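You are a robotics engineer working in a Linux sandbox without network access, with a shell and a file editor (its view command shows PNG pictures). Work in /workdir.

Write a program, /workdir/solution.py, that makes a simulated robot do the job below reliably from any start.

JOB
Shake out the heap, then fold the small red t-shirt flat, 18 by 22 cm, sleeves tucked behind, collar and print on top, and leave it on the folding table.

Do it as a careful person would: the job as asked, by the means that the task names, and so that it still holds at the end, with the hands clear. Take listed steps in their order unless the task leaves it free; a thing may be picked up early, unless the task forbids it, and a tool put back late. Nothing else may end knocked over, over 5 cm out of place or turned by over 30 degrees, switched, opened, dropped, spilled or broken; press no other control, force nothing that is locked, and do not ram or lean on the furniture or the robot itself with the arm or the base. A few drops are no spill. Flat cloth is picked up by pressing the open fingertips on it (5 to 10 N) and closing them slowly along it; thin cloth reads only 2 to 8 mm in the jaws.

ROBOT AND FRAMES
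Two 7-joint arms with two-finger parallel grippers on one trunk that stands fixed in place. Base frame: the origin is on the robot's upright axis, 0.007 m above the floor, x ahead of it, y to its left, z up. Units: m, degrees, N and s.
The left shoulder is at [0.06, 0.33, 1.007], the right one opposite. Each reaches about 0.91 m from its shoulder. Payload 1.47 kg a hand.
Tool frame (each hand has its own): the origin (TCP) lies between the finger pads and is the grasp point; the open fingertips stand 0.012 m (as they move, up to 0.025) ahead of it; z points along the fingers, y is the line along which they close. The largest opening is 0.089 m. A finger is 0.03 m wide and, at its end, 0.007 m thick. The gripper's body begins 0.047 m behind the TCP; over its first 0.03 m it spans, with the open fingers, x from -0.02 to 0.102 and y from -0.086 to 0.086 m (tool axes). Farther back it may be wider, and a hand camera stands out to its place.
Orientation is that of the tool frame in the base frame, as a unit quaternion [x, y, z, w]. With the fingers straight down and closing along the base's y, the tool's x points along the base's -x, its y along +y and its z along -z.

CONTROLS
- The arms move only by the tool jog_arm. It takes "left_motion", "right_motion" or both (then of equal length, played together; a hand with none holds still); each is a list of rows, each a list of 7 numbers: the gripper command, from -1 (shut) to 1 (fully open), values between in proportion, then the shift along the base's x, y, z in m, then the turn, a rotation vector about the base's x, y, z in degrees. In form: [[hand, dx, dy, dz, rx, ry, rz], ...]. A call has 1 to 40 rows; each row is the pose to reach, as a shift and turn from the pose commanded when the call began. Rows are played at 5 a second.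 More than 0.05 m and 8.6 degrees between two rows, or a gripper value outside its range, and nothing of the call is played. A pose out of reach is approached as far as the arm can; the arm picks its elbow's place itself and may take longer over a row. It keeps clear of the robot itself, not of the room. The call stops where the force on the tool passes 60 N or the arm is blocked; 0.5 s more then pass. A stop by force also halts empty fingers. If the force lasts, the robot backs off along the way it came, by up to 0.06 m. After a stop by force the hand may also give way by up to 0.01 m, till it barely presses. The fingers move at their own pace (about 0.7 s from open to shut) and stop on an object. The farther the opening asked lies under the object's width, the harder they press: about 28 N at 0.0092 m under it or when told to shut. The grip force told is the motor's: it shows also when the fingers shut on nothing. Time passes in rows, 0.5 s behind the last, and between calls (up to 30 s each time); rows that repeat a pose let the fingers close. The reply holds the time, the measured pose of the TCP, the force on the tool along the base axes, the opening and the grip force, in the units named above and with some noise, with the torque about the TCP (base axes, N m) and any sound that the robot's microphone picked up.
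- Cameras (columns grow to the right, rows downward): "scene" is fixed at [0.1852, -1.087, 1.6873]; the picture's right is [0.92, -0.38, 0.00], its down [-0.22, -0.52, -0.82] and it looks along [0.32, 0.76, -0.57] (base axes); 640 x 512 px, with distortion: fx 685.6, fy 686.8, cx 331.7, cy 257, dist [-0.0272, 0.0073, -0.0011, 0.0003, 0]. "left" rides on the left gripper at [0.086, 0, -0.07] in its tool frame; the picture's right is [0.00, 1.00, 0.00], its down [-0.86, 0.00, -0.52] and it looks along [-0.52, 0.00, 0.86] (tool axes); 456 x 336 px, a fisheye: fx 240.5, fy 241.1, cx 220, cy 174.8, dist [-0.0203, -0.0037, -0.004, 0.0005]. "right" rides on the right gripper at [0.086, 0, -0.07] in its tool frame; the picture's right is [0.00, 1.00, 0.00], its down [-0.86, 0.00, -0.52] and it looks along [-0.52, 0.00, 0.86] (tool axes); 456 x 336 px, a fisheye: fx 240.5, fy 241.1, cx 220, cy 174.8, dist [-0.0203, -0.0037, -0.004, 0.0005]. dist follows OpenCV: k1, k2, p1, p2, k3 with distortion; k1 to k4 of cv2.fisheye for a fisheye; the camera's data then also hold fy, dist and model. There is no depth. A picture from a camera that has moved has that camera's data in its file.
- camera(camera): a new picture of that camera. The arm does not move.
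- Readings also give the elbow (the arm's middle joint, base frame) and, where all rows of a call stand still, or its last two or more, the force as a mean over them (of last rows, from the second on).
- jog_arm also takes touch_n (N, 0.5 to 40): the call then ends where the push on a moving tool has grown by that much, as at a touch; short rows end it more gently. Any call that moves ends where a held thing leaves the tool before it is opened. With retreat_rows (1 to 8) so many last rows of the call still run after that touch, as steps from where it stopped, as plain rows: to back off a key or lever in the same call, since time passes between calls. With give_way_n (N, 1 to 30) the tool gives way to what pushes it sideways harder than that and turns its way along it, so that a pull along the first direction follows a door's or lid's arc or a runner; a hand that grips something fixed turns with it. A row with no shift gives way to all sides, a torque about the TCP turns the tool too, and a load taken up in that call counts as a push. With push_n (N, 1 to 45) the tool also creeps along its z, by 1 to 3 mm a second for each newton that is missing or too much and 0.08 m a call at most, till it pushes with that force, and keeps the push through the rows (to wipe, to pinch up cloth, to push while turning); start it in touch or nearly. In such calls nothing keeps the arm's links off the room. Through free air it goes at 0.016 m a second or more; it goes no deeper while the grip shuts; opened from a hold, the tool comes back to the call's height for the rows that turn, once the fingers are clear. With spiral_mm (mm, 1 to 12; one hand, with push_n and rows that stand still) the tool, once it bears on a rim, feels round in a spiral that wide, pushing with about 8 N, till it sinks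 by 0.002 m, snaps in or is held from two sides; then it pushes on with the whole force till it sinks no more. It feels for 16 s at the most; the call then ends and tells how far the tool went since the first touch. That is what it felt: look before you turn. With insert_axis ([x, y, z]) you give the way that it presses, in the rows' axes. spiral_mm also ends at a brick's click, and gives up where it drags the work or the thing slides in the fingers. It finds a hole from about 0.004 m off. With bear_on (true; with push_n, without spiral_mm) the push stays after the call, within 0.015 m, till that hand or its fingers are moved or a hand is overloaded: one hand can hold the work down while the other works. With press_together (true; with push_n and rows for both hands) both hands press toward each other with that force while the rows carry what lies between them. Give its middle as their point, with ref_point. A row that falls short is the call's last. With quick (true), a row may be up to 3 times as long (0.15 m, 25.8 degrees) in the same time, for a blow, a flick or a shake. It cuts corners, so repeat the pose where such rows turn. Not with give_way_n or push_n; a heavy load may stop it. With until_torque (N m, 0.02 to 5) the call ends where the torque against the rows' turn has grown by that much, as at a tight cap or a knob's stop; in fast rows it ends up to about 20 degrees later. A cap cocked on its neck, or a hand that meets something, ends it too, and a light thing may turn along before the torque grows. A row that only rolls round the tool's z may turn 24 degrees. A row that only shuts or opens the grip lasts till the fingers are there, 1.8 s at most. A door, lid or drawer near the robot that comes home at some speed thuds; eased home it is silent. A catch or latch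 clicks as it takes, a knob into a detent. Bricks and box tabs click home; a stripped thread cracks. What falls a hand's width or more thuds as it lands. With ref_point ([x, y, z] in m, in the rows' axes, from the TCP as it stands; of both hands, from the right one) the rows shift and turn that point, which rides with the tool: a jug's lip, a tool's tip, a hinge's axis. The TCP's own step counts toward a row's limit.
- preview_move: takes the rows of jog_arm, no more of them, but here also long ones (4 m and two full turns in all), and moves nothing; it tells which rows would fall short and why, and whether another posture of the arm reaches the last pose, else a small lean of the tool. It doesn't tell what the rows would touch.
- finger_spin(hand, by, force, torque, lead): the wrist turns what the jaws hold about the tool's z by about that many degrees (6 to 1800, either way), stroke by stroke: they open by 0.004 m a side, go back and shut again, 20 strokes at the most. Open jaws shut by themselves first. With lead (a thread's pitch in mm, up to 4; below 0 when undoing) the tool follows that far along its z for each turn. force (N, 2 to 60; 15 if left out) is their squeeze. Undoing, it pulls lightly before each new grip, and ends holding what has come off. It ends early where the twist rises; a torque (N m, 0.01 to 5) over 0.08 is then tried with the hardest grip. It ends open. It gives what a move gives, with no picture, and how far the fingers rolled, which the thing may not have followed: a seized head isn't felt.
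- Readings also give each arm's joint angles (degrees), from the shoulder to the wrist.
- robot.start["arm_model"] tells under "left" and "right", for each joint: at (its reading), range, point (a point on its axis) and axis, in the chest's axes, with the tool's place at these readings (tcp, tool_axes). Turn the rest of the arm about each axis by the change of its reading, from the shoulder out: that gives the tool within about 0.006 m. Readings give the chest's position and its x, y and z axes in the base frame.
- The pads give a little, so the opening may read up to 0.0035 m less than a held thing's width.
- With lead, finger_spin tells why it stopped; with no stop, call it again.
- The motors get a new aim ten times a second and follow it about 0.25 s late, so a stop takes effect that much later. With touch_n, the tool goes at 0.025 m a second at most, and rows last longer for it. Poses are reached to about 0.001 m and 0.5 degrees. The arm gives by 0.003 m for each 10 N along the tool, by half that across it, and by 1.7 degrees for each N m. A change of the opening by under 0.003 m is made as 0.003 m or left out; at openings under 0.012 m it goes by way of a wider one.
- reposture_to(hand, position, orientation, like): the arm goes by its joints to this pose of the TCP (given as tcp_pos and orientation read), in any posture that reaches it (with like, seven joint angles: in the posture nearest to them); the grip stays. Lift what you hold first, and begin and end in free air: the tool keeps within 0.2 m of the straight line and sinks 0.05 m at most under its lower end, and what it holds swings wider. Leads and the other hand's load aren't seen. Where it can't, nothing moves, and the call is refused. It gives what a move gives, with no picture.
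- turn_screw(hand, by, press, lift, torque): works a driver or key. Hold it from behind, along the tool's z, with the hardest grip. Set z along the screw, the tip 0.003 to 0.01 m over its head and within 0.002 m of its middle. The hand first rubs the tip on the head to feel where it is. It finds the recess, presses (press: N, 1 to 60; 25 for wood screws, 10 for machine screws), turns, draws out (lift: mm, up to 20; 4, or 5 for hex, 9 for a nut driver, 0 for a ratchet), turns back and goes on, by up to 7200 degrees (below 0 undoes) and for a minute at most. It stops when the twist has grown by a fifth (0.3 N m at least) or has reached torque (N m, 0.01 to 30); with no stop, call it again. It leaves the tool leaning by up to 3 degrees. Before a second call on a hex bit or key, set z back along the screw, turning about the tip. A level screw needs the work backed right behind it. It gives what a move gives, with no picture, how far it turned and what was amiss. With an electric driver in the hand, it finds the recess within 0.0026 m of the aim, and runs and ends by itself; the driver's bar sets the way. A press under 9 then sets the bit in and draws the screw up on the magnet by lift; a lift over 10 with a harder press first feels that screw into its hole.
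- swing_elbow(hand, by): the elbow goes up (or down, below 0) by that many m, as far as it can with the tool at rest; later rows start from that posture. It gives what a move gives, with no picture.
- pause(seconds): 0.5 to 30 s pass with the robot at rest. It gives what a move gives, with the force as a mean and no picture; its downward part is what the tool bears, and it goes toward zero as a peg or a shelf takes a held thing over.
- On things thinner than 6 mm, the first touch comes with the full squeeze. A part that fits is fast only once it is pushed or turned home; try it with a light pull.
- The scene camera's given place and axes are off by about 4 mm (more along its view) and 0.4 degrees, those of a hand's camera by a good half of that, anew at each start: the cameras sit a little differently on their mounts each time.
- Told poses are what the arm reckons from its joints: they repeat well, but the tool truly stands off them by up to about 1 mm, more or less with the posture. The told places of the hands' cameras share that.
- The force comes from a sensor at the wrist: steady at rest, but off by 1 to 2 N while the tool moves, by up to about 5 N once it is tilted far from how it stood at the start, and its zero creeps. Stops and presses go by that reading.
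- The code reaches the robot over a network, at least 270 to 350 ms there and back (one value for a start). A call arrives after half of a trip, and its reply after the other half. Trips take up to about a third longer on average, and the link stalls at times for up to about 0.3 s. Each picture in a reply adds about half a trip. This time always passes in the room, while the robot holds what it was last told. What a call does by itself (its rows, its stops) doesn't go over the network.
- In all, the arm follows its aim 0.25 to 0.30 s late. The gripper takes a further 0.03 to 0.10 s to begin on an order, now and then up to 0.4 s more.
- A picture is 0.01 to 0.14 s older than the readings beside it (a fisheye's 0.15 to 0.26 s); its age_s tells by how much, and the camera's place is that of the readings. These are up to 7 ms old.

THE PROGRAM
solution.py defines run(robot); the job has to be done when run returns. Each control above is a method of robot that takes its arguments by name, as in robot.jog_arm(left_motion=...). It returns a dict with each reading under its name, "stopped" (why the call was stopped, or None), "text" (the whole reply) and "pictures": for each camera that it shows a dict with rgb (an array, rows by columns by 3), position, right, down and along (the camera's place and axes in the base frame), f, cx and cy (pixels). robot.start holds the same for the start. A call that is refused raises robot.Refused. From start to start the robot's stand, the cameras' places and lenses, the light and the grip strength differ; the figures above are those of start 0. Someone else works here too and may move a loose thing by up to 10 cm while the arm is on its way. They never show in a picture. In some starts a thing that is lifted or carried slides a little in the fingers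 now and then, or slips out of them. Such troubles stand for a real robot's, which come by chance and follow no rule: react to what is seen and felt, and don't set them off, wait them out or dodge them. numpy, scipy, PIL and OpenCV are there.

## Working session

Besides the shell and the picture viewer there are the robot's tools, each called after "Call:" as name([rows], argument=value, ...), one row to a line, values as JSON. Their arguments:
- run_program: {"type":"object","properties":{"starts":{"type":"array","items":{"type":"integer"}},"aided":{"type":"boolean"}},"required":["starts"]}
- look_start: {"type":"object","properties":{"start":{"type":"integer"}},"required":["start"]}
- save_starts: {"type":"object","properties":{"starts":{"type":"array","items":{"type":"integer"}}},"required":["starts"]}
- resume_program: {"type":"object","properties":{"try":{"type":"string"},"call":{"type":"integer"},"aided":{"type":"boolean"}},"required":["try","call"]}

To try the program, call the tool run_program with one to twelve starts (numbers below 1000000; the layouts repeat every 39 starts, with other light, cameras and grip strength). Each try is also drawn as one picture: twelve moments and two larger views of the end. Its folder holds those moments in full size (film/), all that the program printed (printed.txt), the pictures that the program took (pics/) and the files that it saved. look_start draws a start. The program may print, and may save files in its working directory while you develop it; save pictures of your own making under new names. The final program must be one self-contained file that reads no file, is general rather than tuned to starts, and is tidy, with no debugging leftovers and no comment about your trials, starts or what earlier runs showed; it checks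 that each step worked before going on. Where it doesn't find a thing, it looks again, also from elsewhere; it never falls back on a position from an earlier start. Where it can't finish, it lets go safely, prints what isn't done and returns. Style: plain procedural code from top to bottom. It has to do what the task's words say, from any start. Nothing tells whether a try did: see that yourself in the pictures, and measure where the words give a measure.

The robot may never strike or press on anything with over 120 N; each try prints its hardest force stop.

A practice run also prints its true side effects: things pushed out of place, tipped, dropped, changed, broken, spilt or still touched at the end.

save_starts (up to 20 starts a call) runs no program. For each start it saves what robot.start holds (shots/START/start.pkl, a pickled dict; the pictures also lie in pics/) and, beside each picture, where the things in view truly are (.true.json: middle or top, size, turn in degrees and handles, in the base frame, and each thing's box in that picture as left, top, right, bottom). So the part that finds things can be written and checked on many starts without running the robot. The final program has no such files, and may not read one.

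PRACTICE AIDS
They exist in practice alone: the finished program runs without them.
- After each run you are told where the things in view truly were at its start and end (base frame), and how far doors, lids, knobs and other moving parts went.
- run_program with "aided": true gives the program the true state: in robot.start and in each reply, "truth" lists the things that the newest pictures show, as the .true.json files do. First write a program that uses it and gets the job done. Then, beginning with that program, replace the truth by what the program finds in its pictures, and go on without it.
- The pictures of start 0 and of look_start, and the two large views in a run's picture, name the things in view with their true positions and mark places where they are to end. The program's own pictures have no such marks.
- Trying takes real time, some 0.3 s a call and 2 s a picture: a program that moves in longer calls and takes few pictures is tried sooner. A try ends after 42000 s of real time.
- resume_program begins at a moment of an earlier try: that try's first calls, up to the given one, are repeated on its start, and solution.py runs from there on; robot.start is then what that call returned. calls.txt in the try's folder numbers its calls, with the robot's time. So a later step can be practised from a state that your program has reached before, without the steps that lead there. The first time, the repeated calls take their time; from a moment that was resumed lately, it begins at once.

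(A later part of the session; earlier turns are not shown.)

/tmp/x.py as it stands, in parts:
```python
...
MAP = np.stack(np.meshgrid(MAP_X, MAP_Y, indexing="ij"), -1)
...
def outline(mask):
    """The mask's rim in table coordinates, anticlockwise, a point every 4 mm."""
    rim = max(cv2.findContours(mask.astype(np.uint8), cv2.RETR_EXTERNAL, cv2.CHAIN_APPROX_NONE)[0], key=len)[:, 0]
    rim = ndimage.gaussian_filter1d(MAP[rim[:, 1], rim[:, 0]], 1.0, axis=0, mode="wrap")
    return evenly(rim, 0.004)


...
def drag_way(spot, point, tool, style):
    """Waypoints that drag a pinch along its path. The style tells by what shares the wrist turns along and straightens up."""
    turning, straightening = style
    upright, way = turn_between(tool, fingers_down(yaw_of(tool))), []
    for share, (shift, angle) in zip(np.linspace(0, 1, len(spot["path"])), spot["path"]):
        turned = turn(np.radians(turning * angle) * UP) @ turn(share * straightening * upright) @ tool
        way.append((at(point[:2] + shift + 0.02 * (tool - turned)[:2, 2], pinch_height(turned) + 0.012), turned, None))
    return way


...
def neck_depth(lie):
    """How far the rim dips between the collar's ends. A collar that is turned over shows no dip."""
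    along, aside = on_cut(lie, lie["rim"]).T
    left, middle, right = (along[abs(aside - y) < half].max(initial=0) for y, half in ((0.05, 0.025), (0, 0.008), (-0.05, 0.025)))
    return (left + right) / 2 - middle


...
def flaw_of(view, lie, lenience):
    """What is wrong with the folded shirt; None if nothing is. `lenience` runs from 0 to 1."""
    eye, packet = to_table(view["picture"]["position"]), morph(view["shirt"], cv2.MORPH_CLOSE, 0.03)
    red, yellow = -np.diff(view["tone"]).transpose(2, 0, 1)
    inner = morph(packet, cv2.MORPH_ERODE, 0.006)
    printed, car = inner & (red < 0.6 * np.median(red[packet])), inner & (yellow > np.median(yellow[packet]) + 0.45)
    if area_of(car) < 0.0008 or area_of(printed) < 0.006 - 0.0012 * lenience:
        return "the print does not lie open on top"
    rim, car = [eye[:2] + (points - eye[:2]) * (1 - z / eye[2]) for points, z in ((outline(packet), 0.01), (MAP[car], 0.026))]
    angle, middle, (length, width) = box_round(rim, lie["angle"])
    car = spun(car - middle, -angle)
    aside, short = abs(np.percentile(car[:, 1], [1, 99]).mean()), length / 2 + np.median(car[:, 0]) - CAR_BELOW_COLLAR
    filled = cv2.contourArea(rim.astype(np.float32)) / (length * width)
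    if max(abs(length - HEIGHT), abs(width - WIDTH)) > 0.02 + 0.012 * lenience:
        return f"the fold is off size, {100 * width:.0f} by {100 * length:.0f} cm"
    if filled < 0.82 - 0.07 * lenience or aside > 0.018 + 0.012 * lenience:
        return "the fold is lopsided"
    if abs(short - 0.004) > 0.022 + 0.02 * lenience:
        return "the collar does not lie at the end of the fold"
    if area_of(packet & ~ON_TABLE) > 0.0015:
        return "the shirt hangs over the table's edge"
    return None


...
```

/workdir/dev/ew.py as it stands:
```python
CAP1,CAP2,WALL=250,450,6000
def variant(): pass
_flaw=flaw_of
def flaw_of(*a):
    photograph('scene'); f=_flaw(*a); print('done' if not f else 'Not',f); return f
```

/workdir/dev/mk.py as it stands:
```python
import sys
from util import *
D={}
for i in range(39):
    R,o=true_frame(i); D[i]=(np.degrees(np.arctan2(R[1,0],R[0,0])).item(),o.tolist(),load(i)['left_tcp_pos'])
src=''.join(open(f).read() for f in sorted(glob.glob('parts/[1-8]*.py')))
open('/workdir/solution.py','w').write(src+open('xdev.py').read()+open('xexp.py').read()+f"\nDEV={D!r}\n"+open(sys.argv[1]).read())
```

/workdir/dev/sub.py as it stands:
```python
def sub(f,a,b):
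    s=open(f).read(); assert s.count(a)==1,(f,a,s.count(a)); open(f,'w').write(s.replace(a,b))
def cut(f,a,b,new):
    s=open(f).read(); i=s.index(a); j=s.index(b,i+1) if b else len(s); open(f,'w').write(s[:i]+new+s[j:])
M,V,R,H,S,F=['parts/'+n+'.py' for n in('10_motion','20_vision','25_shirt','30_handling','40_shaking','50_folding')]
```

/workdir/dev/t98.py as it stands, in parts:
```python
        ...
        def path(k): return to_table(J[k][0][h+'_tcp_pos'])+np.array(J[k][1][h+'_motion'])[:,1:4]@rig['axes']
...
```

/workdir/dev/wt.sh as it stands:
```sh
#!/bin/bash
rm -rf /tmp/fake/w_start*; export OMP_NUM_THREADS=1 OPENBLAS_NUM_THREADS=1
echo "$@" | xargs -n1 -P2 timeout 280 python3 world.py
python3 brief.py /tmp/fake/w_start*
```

```bash
cd /workdir/dev && cat > ed.py <<'EOF'
from sub import *
sub(F,'''    """Waypoints that drag a pinch along its path. The style tells by what shares the wrist turns along and straightens up."""''','''    """Waypoints that drag a pinch along its path. The style tells how much the wrist turns along and straightens up."""''')
sub(F,'''    left, middle, right = (along[abs(aside - y) < half].max(initial=0) for y, half in ((0.05, 0.025), (0, 0.008), (-0.05, 0.025)))
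    return (left + right) / 2 - middle''','''    ends = [along[abs(aside - y) < 0.025].max(initial=0) for y in (0.05, -0.05)]
    return np.mean(ends) - along[abs(aside) < 0.008].max(initial=0)''')
sub(F,'''    rim, car = [eye[:2] + (points - eye[:2]) * (1 - z / eye[2]) for points, z in ((outline(packet), 0.01), (MAP[car], 0.026))]
''','''    rim, car = [eye[:2] + (points - eye[:2]) * (1 - height / eye[2])
                for points, height in ((outline(packet), 0.01), (MAP[car], 0.026))]
''')
EOF
python3 ed.py; python3 strip.py /tmp/x.py; python3 mk.py ew.py; time ./wt.sh 0 3 7 2
```

```text
unused []
1876 lines; long: []
0 251s |.18 1s |.18 1s |.44 HlTr |.74 HlTl* |.93 HlHrs |.93 Fr |.73 Fr |.47 . . SW |.47 S.010 |.24 |.24 rect 0.172 0.211 0.950 88.600 0.014 -0.006 done None The shirt is shaken out and folded, and lies on the table wi
2 297s |.14 1s |.23 1s |.4 ?? |.74 TrTl* |.74 PASS HrHls |.4 |.56 HlHr |.9 HrHl |.88 Fr |.67 Fr |.47 . . SW |.47 . S.010 |.24 |.24 rect 0.176 0.208 0.944 85.800 0.007 -0.008 done None The shirt is shaken out and folded, and lies on the table wi
3 216s |.17 1s |.21 1s |.4 ?? |.76 HrTr* |.89 Fl |.67 Fl |.44 . . SW |.44 . S.010 |.23 |.23 rect 0.165 0.207 0.949 86.000 0.002 -0.009 done None The shirt is shaken out and folded, and lies on the table wi
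7 264s |.22 1s |.36 ?? |.69 NlTr* |.91 nopass 1s |.43 ?? |.65 HrTr* |.93 Fr |.74 Fr |.47 . . SW |.47 . . S.010 |.24 |.24 rect 0.174 0.216 0.923 86.840 0.015 -0.000 done None The shirt is shaken out and folded, and lies on the table wi
real	0m51.647s
user	1m36.952s
sys	0m1.728s
```

```bash
cd /workdir/dev && sed -n 1,470p /tmp/x.py
```

```text
import itertools
import time

import cv2
import numpy as np
from scipy import ndimage
from scipy.spatial import cKDTree
from scipy.spatial.transform import Rotation

HANDS = ("left", "right")
OTHER = {"left": "right", "right": "left"}
SIDE = {"left": 1.0, "right": -1.0}
UP = np.array([0.0, 0.0, 1.0])

# All work is planned in the table's frame: z up from its top, x toward the wall, y to the left.
FRONT, BACK, RIGHT, LEFT = -0.197, 0.40, -0.348, 0.64
FURNITURE = np.array([
    [[FRONT, -1.5, -1.0], [1.0, 1.0, 0.0]],        # table and washer
    [[0.07, 0.205, 0.0], [1.0, 1.0, 0.35]],        # towel warmer
    [[0.055, 0.19, 0.28], [1.0, 1.0, 0.365]],      # its upper edge, which the forearms pass
    [[0.025, 0.23, 0.13], [0.08, 0.26, 0.27]],     # its handle
    [[0.19, -1.5, 0.51], [1.0, 0.06, 1.0]],        # shelf with its load
    [[0.27, -1.5, 0.42], [1.0, 0.0, 0.52]],        # shelf brackets
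    [[0.33, 0.06, 0.0], [1.0, 0.25, 0.25]],        # plug and cord
    [[0.40, -1.5, -1.0], [1.0, 1.0, 2.0]],         # back wall
    [[-2.0, 0.645, -1.0], [1.0, 1.0, 2.0]],        # side wall
    [[-0.72, 0.595, 0.05], [-0.15, 0.7, 0.44]],    # towel rail
])
WRIST_REACH = 0.632
HAND_CAMERA = np.array([0.086, 0.0, -0.07])
SHUT, WIDE = -1.0, 1.0
BRISK = {"step": 0.09, "swing": 20.0}
FASTEST = {"step": 0.149, "swing": 25.5}

rig = {}


# ---------------------------------------------------------------- geometry

def unit(v):
    v = np.asarray(v, float)
    return v / (np.linalg.norm(v, axis=-1, keepdims=True) + 1e-12)


def heading(degrees):
    return np.array([np.cos(np.radians(degrees)), np.sin(np.radians(degrees))])


def bearing(v):
    return np.degrees(np.arctan2(v[1], v[0]))


def wrap(degrees):
    return (degrees + 180) % 360 - 180


def across(v):
    return np.array([-v[1], v[0]])


def at(xy, z):
    return np.array([xy[0], xy[1], z])


def turn(vector):
    """Rotation matrix of a rotation vector in radians."""
    return cv2.Rodrigues(np.asarray(vector, float))[0]


def turn_between(start, end):
    return cv2.Rodrigues(end @ start.T)[0].ravel()


def fingers_down(yaw, tilt=0.0):
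    """Tool axes with the camera on the side `yaw` and the fingertips swung that way by `tilt`."""
    return turn(np.radians(yaw) * UP) @ turn([0, -np.radians(tilt), 0]) @ np.diag([1.0, -1.0, -1.0])


def to_table(point):
    return (np.asarray(point, float) - rig["origin"]) @ rig["axes"]


def set_frame(yaw, origin):
    """Fix the table's frame and express the arm model in it."""
    rig["yaw"], rig["axes"], rig["origin"] = yaw, turn(np.radians(yaw) * UP), np.asarray(origin, float)
    start = rig["start"]
    chest, chest_axes = np.array(start["chest position"]), np.array(start["chest axes"])
    spin = chest_axes @ rig["axes"]
    for hand in HANDS:
        model = start["arm_model"][hand]
        rig[hand] = {
            "at": np.array(model["at"]),
            "range": np.array(model["range"]),
            "point": to_table(chest + np.array(model["point"]) @ chest_axes),
            "axis": unit(np.array(model["axis"]) @ spin),
            "tcp": to_table(chest + np.array(model["tcp"]) @ chest_axes),
            "tool": Rotation.from_matrix((np.array(model["tool_axes"]) @ spin).T).as_matrix(),
        }
    rig["room"] = FURNITURE.copy()
    rig["room"][-1, 0, 1] = max(FURNITURE[-1, 0, 1], shoulder("left")[1] + 0.149)  # the upright arm clears the rail


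# ---------------------------------------------------------------- arm model

def shoulder(hand):
    return rig[hand]["point"][0]


def arm_pose(hand, joints):
    """TCP, tool axes, joint points and joint axes at these joint angles."""
    arm = rig[hand]
    spin, shift = np.eye(3), np.zeros(3)
    points, axes = np.empty((7, 3)), np.empty((7, 3))
    for i, angle in enumerate(np.radians(joints - arm["at"])):
        points[i], axes[i] = spin @ arm["point"][i] + shift, spin @ arm["axis"][i]
        spin = spin @ turn(arm["axis"][i] * angle)
        shift = points[i] - spin @ arm["point"][i]
    return spin @ arm["tcp"] + shift, spin @ arm["tool"], points, axes


def whirl(joints):
    """Grows as the shoulder nears the posture in which it would spin round."""
    return abs(joints[2]) - 1.2 * abs(joints[1])


def follow(hand, joints, point, tool, spare=0):
    """Joint angles after a short step to a pose, or None where the arm can't take it."""
    low, high = rig[hand]["range"].T + np.array([[1], [-1]]) * (2 + 12 * spare)
    low[2], high[2], high[3], low[5] = (-70, 70, 165, 0) if spare else (-85, 85, 172, -10)
    low, high, before = np.minimum(low, joints - 0.5), np.maximum(high, joints + 0.5), joints
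    joints = joints * np.resize([0.993, 1], 7)  # the controller lets the rolling joints relax
    for _ in range(14):
        tcp, now, points, axes = arm_pose(hand, joints)
        error = np.concatenate([point - tcp, 0.3 * turn_between(now, tool)])
        if error @ error < 0.001 ** 2:
            calm = whirl(joints) < max(55 - 10 * spare, whirl(before)) and np.abs(joints - before)[:4].max() < 45
            return joints if calm and np.all((joints > low) & (joints < high)) else None
        jacobian = np.vstack([np.cross(axes, tcp - points).T, 0.3 * axes.T])
        step = np.degrees(jacobian.T @ np.linalg.solve(jacobian @ jacobian.T + 1e-4 * np.eye(6), error))
        joints = joints + step * min(1, 7 / np.abs(step).max())
    return None


def gripper_balls(tcp, tool, grip):
    """Spheres (x, y, z, radius) that enclose a gripper's body, its camera and its fingers."""
    spread = 0.018 * (grip + 1)
    body = np.array([[0, 0, -0.25, 0.05], [0, 0, -0.18, 0.05], [0, 0, -0.115, 0.055], [0, 0.05, -0.07, 0.032],
                     [0, -0.05, -0.07, 0.032], [0.095, 0, -0.08, 0.025], [0, spread, 0, 0.025], [0, -spread, 0, 0.025]])
    centres = tcp + body[:, :3] @ tool.T
    centres[-2:, 2] = centres[-2:, 2].clip(0.06)  # the fingers may touch the table, but nothing else
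    return np.column_stack([centres, body[:, 3]])


def arm_balls(hand, joints, grip=SHUT):
    """Spheres that enclose an arm with its gripper."""
    tcp, tool, points, axes = arm_pose(hand, joints)
    side, root, elbow, wrist = SIDE[hand], points[0], points[3], points[4]
    upper, fore = points[2] - root, side * axes[4]
    centres = [root - 0.11 * UP, root, root - 0.07 * side * axes[1], root + 0.4 * upper - 0.04 * side * axes[1],
               root + 0.7 * upper, elbow, elbow + 0.08 * side * axes[3], wrist + 0.27 * fore + 0.04 * side * axes[3],
               wrist + 0.18 * fore, wrist + 0.09 * fore, wrist, wrist - 0.06 * side * axes[5]]
    radii = [0.06, 0.06, 0.055, 0.07, 0.055, 0.055, 0.05, 0.065, 0.045, 0.055, 0.045, 0.045]
    return np.vstack([np.column_stack([centres, radii]), gripper_balls(tcp, tool, grip)])


def room_gap(balls):
    centres = balls[:, None, :3]
    outside = np.maximum(np.maximum(rig["room"][:, 0] - centres, centres - rig["room"][:, 1]), 0)
    return (np.linalg.norm(outside, axis=2) - balls[:, 3:]).min()


def arms_gap(one, two):
    return (np.linalg.norm(one[:, None, :3] - two[:, :3], axis=2) - one[:, 3:] - two[:, 3]).min()


def wrist_span(hand, point, tool):
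    """How far from its shoulder the wrist has to be for this pose."""
    back = shoulder(hand) - point + 0.247 * tool[:, 2]
    along = back @ tool[:, 2]
    return np.hypot(along, np.sqrt(max(back @ back - along ** 2, 0)) - 0.076)


def leaned(hand, point, tool):
    """The tool axes, swung away from the shoulder just as far as it takes to reach the point."""
    axis = unit(np.cross(point - shoulder(hand), UP))
    for angle in np.radians(np.arange(0, 86, 1.5)):
        swung = turn(axis * angle) @ tool
        if wrist_span(hand, point, swung) <= WRIST_REACH:
            break
    return swung


def outward(hand, point):
    return bearing(point[:2] - shoulder(hand)[:2])


def relaxed(hand, point, yaw=None):
    """Tool axes for carrying cloth: fingers down, swung out when far from the shoulder and in when near."""
    tool = fingers_down(outward(hand, point) if yaw is None else yaw)
    lean = np.interp(wrist_span(hand, point, tool), [0.15, 0.3, 0.42, 0.9], [-30, 0, 0, 70])
    return turn(np.radians(lean) * unit(np.cross(point - shoulder(hand), UP))) @ tool


# ---------------------------------------------------------------- motion

def grip_for(opening):
    return opening / 0.0445 - 1


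def note(reply):
    rig["now"] = {**rig["now"], **reply}
    return reply


def tcp_of(hand):
    return to_table(rig["now"][hand + "_tcp_pos"])


def tool_of(hand):
    return rig["axes"].T @ Rotation.from_quat(rig["now"][hand + "_orientation"]).as_matrix()


def force_of(hand):
    return np.array(rig["now"][hand + "_wrist_force"]) @ rig["axes"]


def posture():
    """Both arms as they stand: the state from which a motion is planned."""
    return {hand: {"point": tcp_of(hand), "tool": tool_of(hand), "grip": rig["grip"][hand],
                   "joints": np.array(rig["now"][hand + "_joint angles"])} for hand in HANDS}


def plan(ways, begin=None, step=0.045, swing=8.0, margin=0.012):
    """Rows along waypoints (point, tool, grip[, least rows]) per hand; None if out of reach or too tight.

    From a state marked "spare", which the arms will only roughly have, wider margins are kept.
    After a failure, rig["at fault"] names the hands that it was due to."""
    state = dict(begin or posture())
    spare = state.get("spare", 0)
    balls = {hand: arm_balls(hand, state[hand]["joints"], state[hand]["grip"]) for hand in HANDS}
    room = {hand: min(margin + 0.006 * spare, room_gap(balls[hand]) - 0.002) for hand in ways}
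    between = min(margin + 0.005 * spare, arms_gap(balls["left"], balls["right"]) - 0.002)
    rows = []
    for goals in zip(*ways.values()):
        before, legs, count = dict(state), {}, 1
        for hand, (point, tool, grip, *least) in zip(ways, goals):
            shift = np.zeros(3) if point is None else point - before[hand]["point"]
            tool = before[hand]["tool"] if tool is None else tool
            if point is not None:
                tool = leaned(hand, point, tool)
            spin = turn_between(before[hand]["tool"], tool)
            legs[hand] = shift, spin, 0.0 if grip is None else grip - before[hand]["grip"]
            count = max(count, np.linalg.norm(shift) / step, np.degrees(np.linalg.norm(spin)) / swing, *least)
        count = int(np.ceil(count))
        for share in np.arange(1, count + 1) / count:
            for hand, (shift, spin, squeeze) in legs.items():
                point, tool = before[hand]["point"] + share * shift, turn(share * spin) @ before[hand]["tool"]
                joints, rig["at fault"] = follow(hand, state[hand]["joints"], point, tool, spare), [hand]
                if joints is None:
                    return None
                grip = before[hand]["grip"] + share * squeeze
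                balls[hand] = arm_balls(hand, joints, grip)
                if room_gap(balls[hand]) < room[hand]:
                    return None
                state[hand] = {"point": point, "tool": tool, "joints": joints, "grip": grip}
            if arms_gap(balls["left"], balls["right"]) < between:
                rig["at fault"] = HANDS
                return None
            rows.append({**state, "moving": tuple(ways)})
    return rows


def play(rows, **options):
    """Send planned rows, forty a call; the last reply tells whether they were stopped."""
    hands = [hand for hand in HANDS if any(hand in row["moving"] for row in rows)]
    origin = posture()
    for done in range(0, len(rows), 40):
        batch = rows[done:done + 40]
        motions = {hand + "_motion": [
            [float(np.clip(row[hand]["grip"], SHUT, WIDE)),
             *(rig["axes"] @ (row[hand]["point"] - origin[hand]["point"])).tolist(),
             *np.degrees(rig["axes"] @ turn_between(origin[hand]["tool"], row[hand]["tool"])).tolist()]
            for row in batch] for hand in hands}
        reply = note(rig["robot"].jog_arm(**motions, **options))
        origin = batch[-1]
        for hand in hands:
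            rig["grip"][hand] = origin[hand]["grip"]
        if reply["stopped"]:
            break
    return reply


def together(*steps):
    """Waypoints per hand from steps that give one waypoint for each hand."""
    return {hand: [step[hand] for step in steps] for hand in steps[0]}


def chain(stages, begin=None, **pace):
    """Rows of several plans played one after the other; None if one of them fails."""
    rows = []
    for ways in stages:
        more = plan(ways, rows[-1] if rows else begin, **pace)
        if more is None:
            return None
        rows += more
    return rows


def route(goals, begin=None, detours=0):
    """Brisk rows that take empty hands to their goals, at once or by turns: straight, over an arch or by a detour."""
    begin = begin or posture()
    for attempt in range(2 + detours):
        ways = {hand: [goal] for hand, goal in goals.items()}
        for hand in goals if attempt else ():
            middle = at((begin[hand]["point"] + goals[hand][0]) / 2, 0.34)
            if middle[0] > -0.15:
                middle[1] = min(middle[1], 0.0)
            if attempt > 1:
                middle = begin[hand]["point"] + rig["luck"].uniform([-0.25, -0.25, -0.05], [0.1, 0.2, 0.2])
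            for either in (OTHER[hand], hand):
                away = middle[:2] - shoulder(either)[:2]
                middle = at(middle[:2] + unit(away) * max(0.0, 0.3 - np.linalg.norm(away)), max(middle[2], 0.14))
            ways[hand].insert(0, (middle, relaxed(hand, middle), None))
        singly = [{hand: way} for hand, way in ways.items()]
        for stages in [[ways], singly, singly[::-1]][:2 * len(ways) - 1]:
            rows = chain(stages, begin, **BRISK)
            if rows:
                return rows
    return None


def first(options):
    return next(filter(None, options), None)


def plain_posture(hand, point, tool):
    """Joint angles that reach a pose with the arm's rolling joints at ease; None if there are none."""
    joints = np.array([0, 0, 0, 90, 0, 90, 0.0])
    joints[0] = wrap(outward(hand, point) - outward(hand, arm_pose(hand, joints)[0])) * rig[hand]["axis"][0, 2]
    tcp, axes = arm_pose(hand, joints)[:2]
    for share in (0.25, 0.5, 0.75, 1):
        if joints is not None:
            joints = follow(hand, joints, tcp + share * (point - tcp), turn(share * turn_between(axes, tool)) @ axes)
    return joints


def clear_by_joints(hand, goal):
    """Whether the arm keeps off the room and the other arm while its joints turn evenly to these angles."""
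    state = posture()
    other = arm_balls(OTHER[hand], state[OTHER[hand]]["joints"])
    gaps = [min(room_gap(balls), arms_gap(balls, other))
            for balls in (arm_balls(hand, joints, WIDE) for joints in np.linspace(state[hand]["joints"], goal, 20))]
    return min(gaps) > min(0.02, gaps[0] - 0.002)


def unwind(hand, point, tool):
    """Go to a pose by the joints, ending in or near the arm's plain posture; tells whether that could be done."""
    plain, joints = plain_posture(hand, point, tool), posture()[hand]["joints"]
    for share in () if plain is None else (0, 0.3, 0.5):
        goal = follow(hand, plain + share * (joints - plain), point, tool)
        if goal is not None and clear_by_joints(hand, goal):
            pose = {"position": (rig["axes"] @ point + rig["origin"]).tolist(),
                    "orientation": Rotation.from_matrix(rig["axes"] @ tool).as_quat().tolist()}
            try:
                return not note(rig["robot"].reposture_to(hand=hand, like=goal.tolist(), **pose))["stopped"]
            except rig["robot"].Refused:
                break
    return False


# ---------------------------------------------------------------- pictures

CELL = 0.002
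MAP_X, MAP_Y = np.arange(-0.30, 0.42, CELL), np.arange(-0.48, 0.64, CELL)
MAP = np.stack(np.meshgrid(MAP_X, MAP_Y, indexing="ij"), -1)
ON_TABLE = (MAP[..., 0] > FRONT) & (MAP[..., 0] < BACK) & (MAP[..., 1] > RIGHT)
UNDER_WARMER = (MAP[..., 0] > 0.06) & (MAP[..., 1] > 0.195)
OPEN_GRIPPER = np.array([
    [[-0.019, 0.040, -0.06], [0.019, 0.060, 0.016]], [[-0.019, -0.060, -0.06], [0.019, -0.040, 0.016]],
    [[-0.021, 0.045, -0.09], [0.021, 0.092, -0.022]], [[-0.021, -0.092, -0.09], [0.021, -0.045, -0.022]],
    [[-0.04, -0.07, -0.2], [0.04, 0.07, -0.062]],
])


def project(picture, points):
    """Pixels of base-frame points, and which of them the picture covers."""
    rays = np.asarray(points, float) - picture["position"]
    x, y, z = rays @ picture["right"], rays @ picture["down"], rays @ picture["along"]
    k = picture.get("dist", np.zeros(5))
    if picture.get("model") == "fisheye":
        radius = np.hypot(x, y) + 1e-12
        angle = np.arctan2(radius, z)
        gain = angle * np.polyval([k[3], k[2], k[1], k[0], 1], angle ** 2) / radius
        u, v, covered = x * gain, y * gain, angle < 1.02
    else:
        x, y = x / np.maximum(z, 0.01), y / np.maximum(z, 0.01)
        square = x * x + y * y
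        gain = np.polyval([k[4], k[1], k[0], 1], np.minimum(square, 2))
        u = x * gain + 2 * k[2] * x * y + k[3] * (square + 2 * x * x)
        v = y * gain + k[2] * (square + 2 * y * y) + 2 * k[3] * x * y
        covered = (z > 0.01) & (square < 2)
    u, v = picture["cx"] + picture["f"] * u, picture["cy"] + picture.get("fy", picture["f"]) * v
    rows, columns = picture["rgb"].shape[:2]
    return u, v, covered & (u > 1) & (u < columns - 2) & (v > 1) & (v < rows - 2)


def sample(picture, points):
    u, v, covered = project(picture, points)
    return cv2.remap(picture["rgb"], u.astype(np.float32), v.astype(np.float32), cv2.INTER_LINEAR), covered


def behind_boxes(eye, points, boxes):
    rays = points - eye + 1e-9
    hidden = np.zeros(points.shape[:-1], bool)
    for low, high in boxes:
        one, two = (low - eye) / rays, (high - eye) / rays
        enter, leave = np.minimum(one, two).max(-1), np.maximum(one, two).min(-1)
        hidden |= (enter < leave) & (enter < 1) & (leave > 0)
    return hidden


def hidden_cells(camera, eye):
    """Cells of the map that furniture or the robot hide from a camera."""
    coarse = MAP[1::3, 1::3]
    points = np.dstack([coarse, np.full(coarse.shape[:2], 0.004)])
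    hidden = behind_boxes(eye, points, FURNITURE[[1, 3]])
    rays, state = unit(points - eye), posture()
    for hand, arm in state.items():
        tcp, tool = arm["point"], arm["tool"]
        hidden |= behind_boxes((eye - tcp) @ tool, (points - tcp) @ tool, OPEN_GRIPPER)
        for ball in arm_balls(hand, arm["joints"])[:12 if hand == camera else None]:
            offset = ball[:3] - eye
            along = rays @ offset
            hidden |= (along > 0) & (offset @ offset - along ** 2 < (ball[3] + 0.015) ** 2)
    return cv2.resize(hidden.astype(np.float32), MAP.shape[1::-1]) > 0


def top_view(camera, picture):
    """A picture redrawn on the table's plane, with the table's colour made neutral."""
    points = np.dstack([MAP, np.full(MAP.shape[:2], 0.004)])
    rgb, seen = sample(picture, points @ rig["axes"].T + rig["origin"])
    eye = to_table(picture["position"])
    seen &= ~hidden_cells(camera, eye)
    tone = np.log(cv2.GaussianBlur(rgb.astype(np.float32), (0, 0), 0.6) + 6)
    red = tone[..., 0] - tone[..., 1]
    if (seen & ON_TABLE).sum() > 500:
        bare = seen & ON_TABLE & (red < np.percentile(red[seen & ON_TABLE], 8) + 0.15)
        tone -= np.median(tone[bare], axis=0)
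    return {"picture": picture, "tone": tone, "seen": seen}


def disc(radius):
    size = 2 * int(round(radius / CELL)) + 1
    return cv2.getStructuringElement(cv2.MORPH_ELLIPSE, (size, size))


def morph(mask, operation, radius):
    return cv2.morphologyEx(mask.astype(np.uint8), operation, disc(radius)) > 0


def cloth_cells(view):
    """Red cloth in a top view, with the print on it filled in."""
    tone, seen = view["tone"], view["seen"]
    red, yellow = tone[..., 0] - tone[..., 1], tone[..., 1] - tone[..., 2]
    strong = seen & ON_TABLE & (red > 0.45)
    if strong.sum() < 100:
        return np.zeros_like(seen)
    cloth = seen & (red > 0.42 * np.median(red[strong])) & (ON_TABLE | (red > yellow + 0.2))
    cloth |= seen & (yellow > 0.6) & (MAP[..., 0] > FRONT + 0.012) & morph(cloth, cv2.MORPH_DILATE, 0.02)
    return ndimage.binary_fill_holes(morph(morph(cloth, cv2.MORPH_CLOSE, 0.004), cv2.MORPH_OPEN, 0.004))
```

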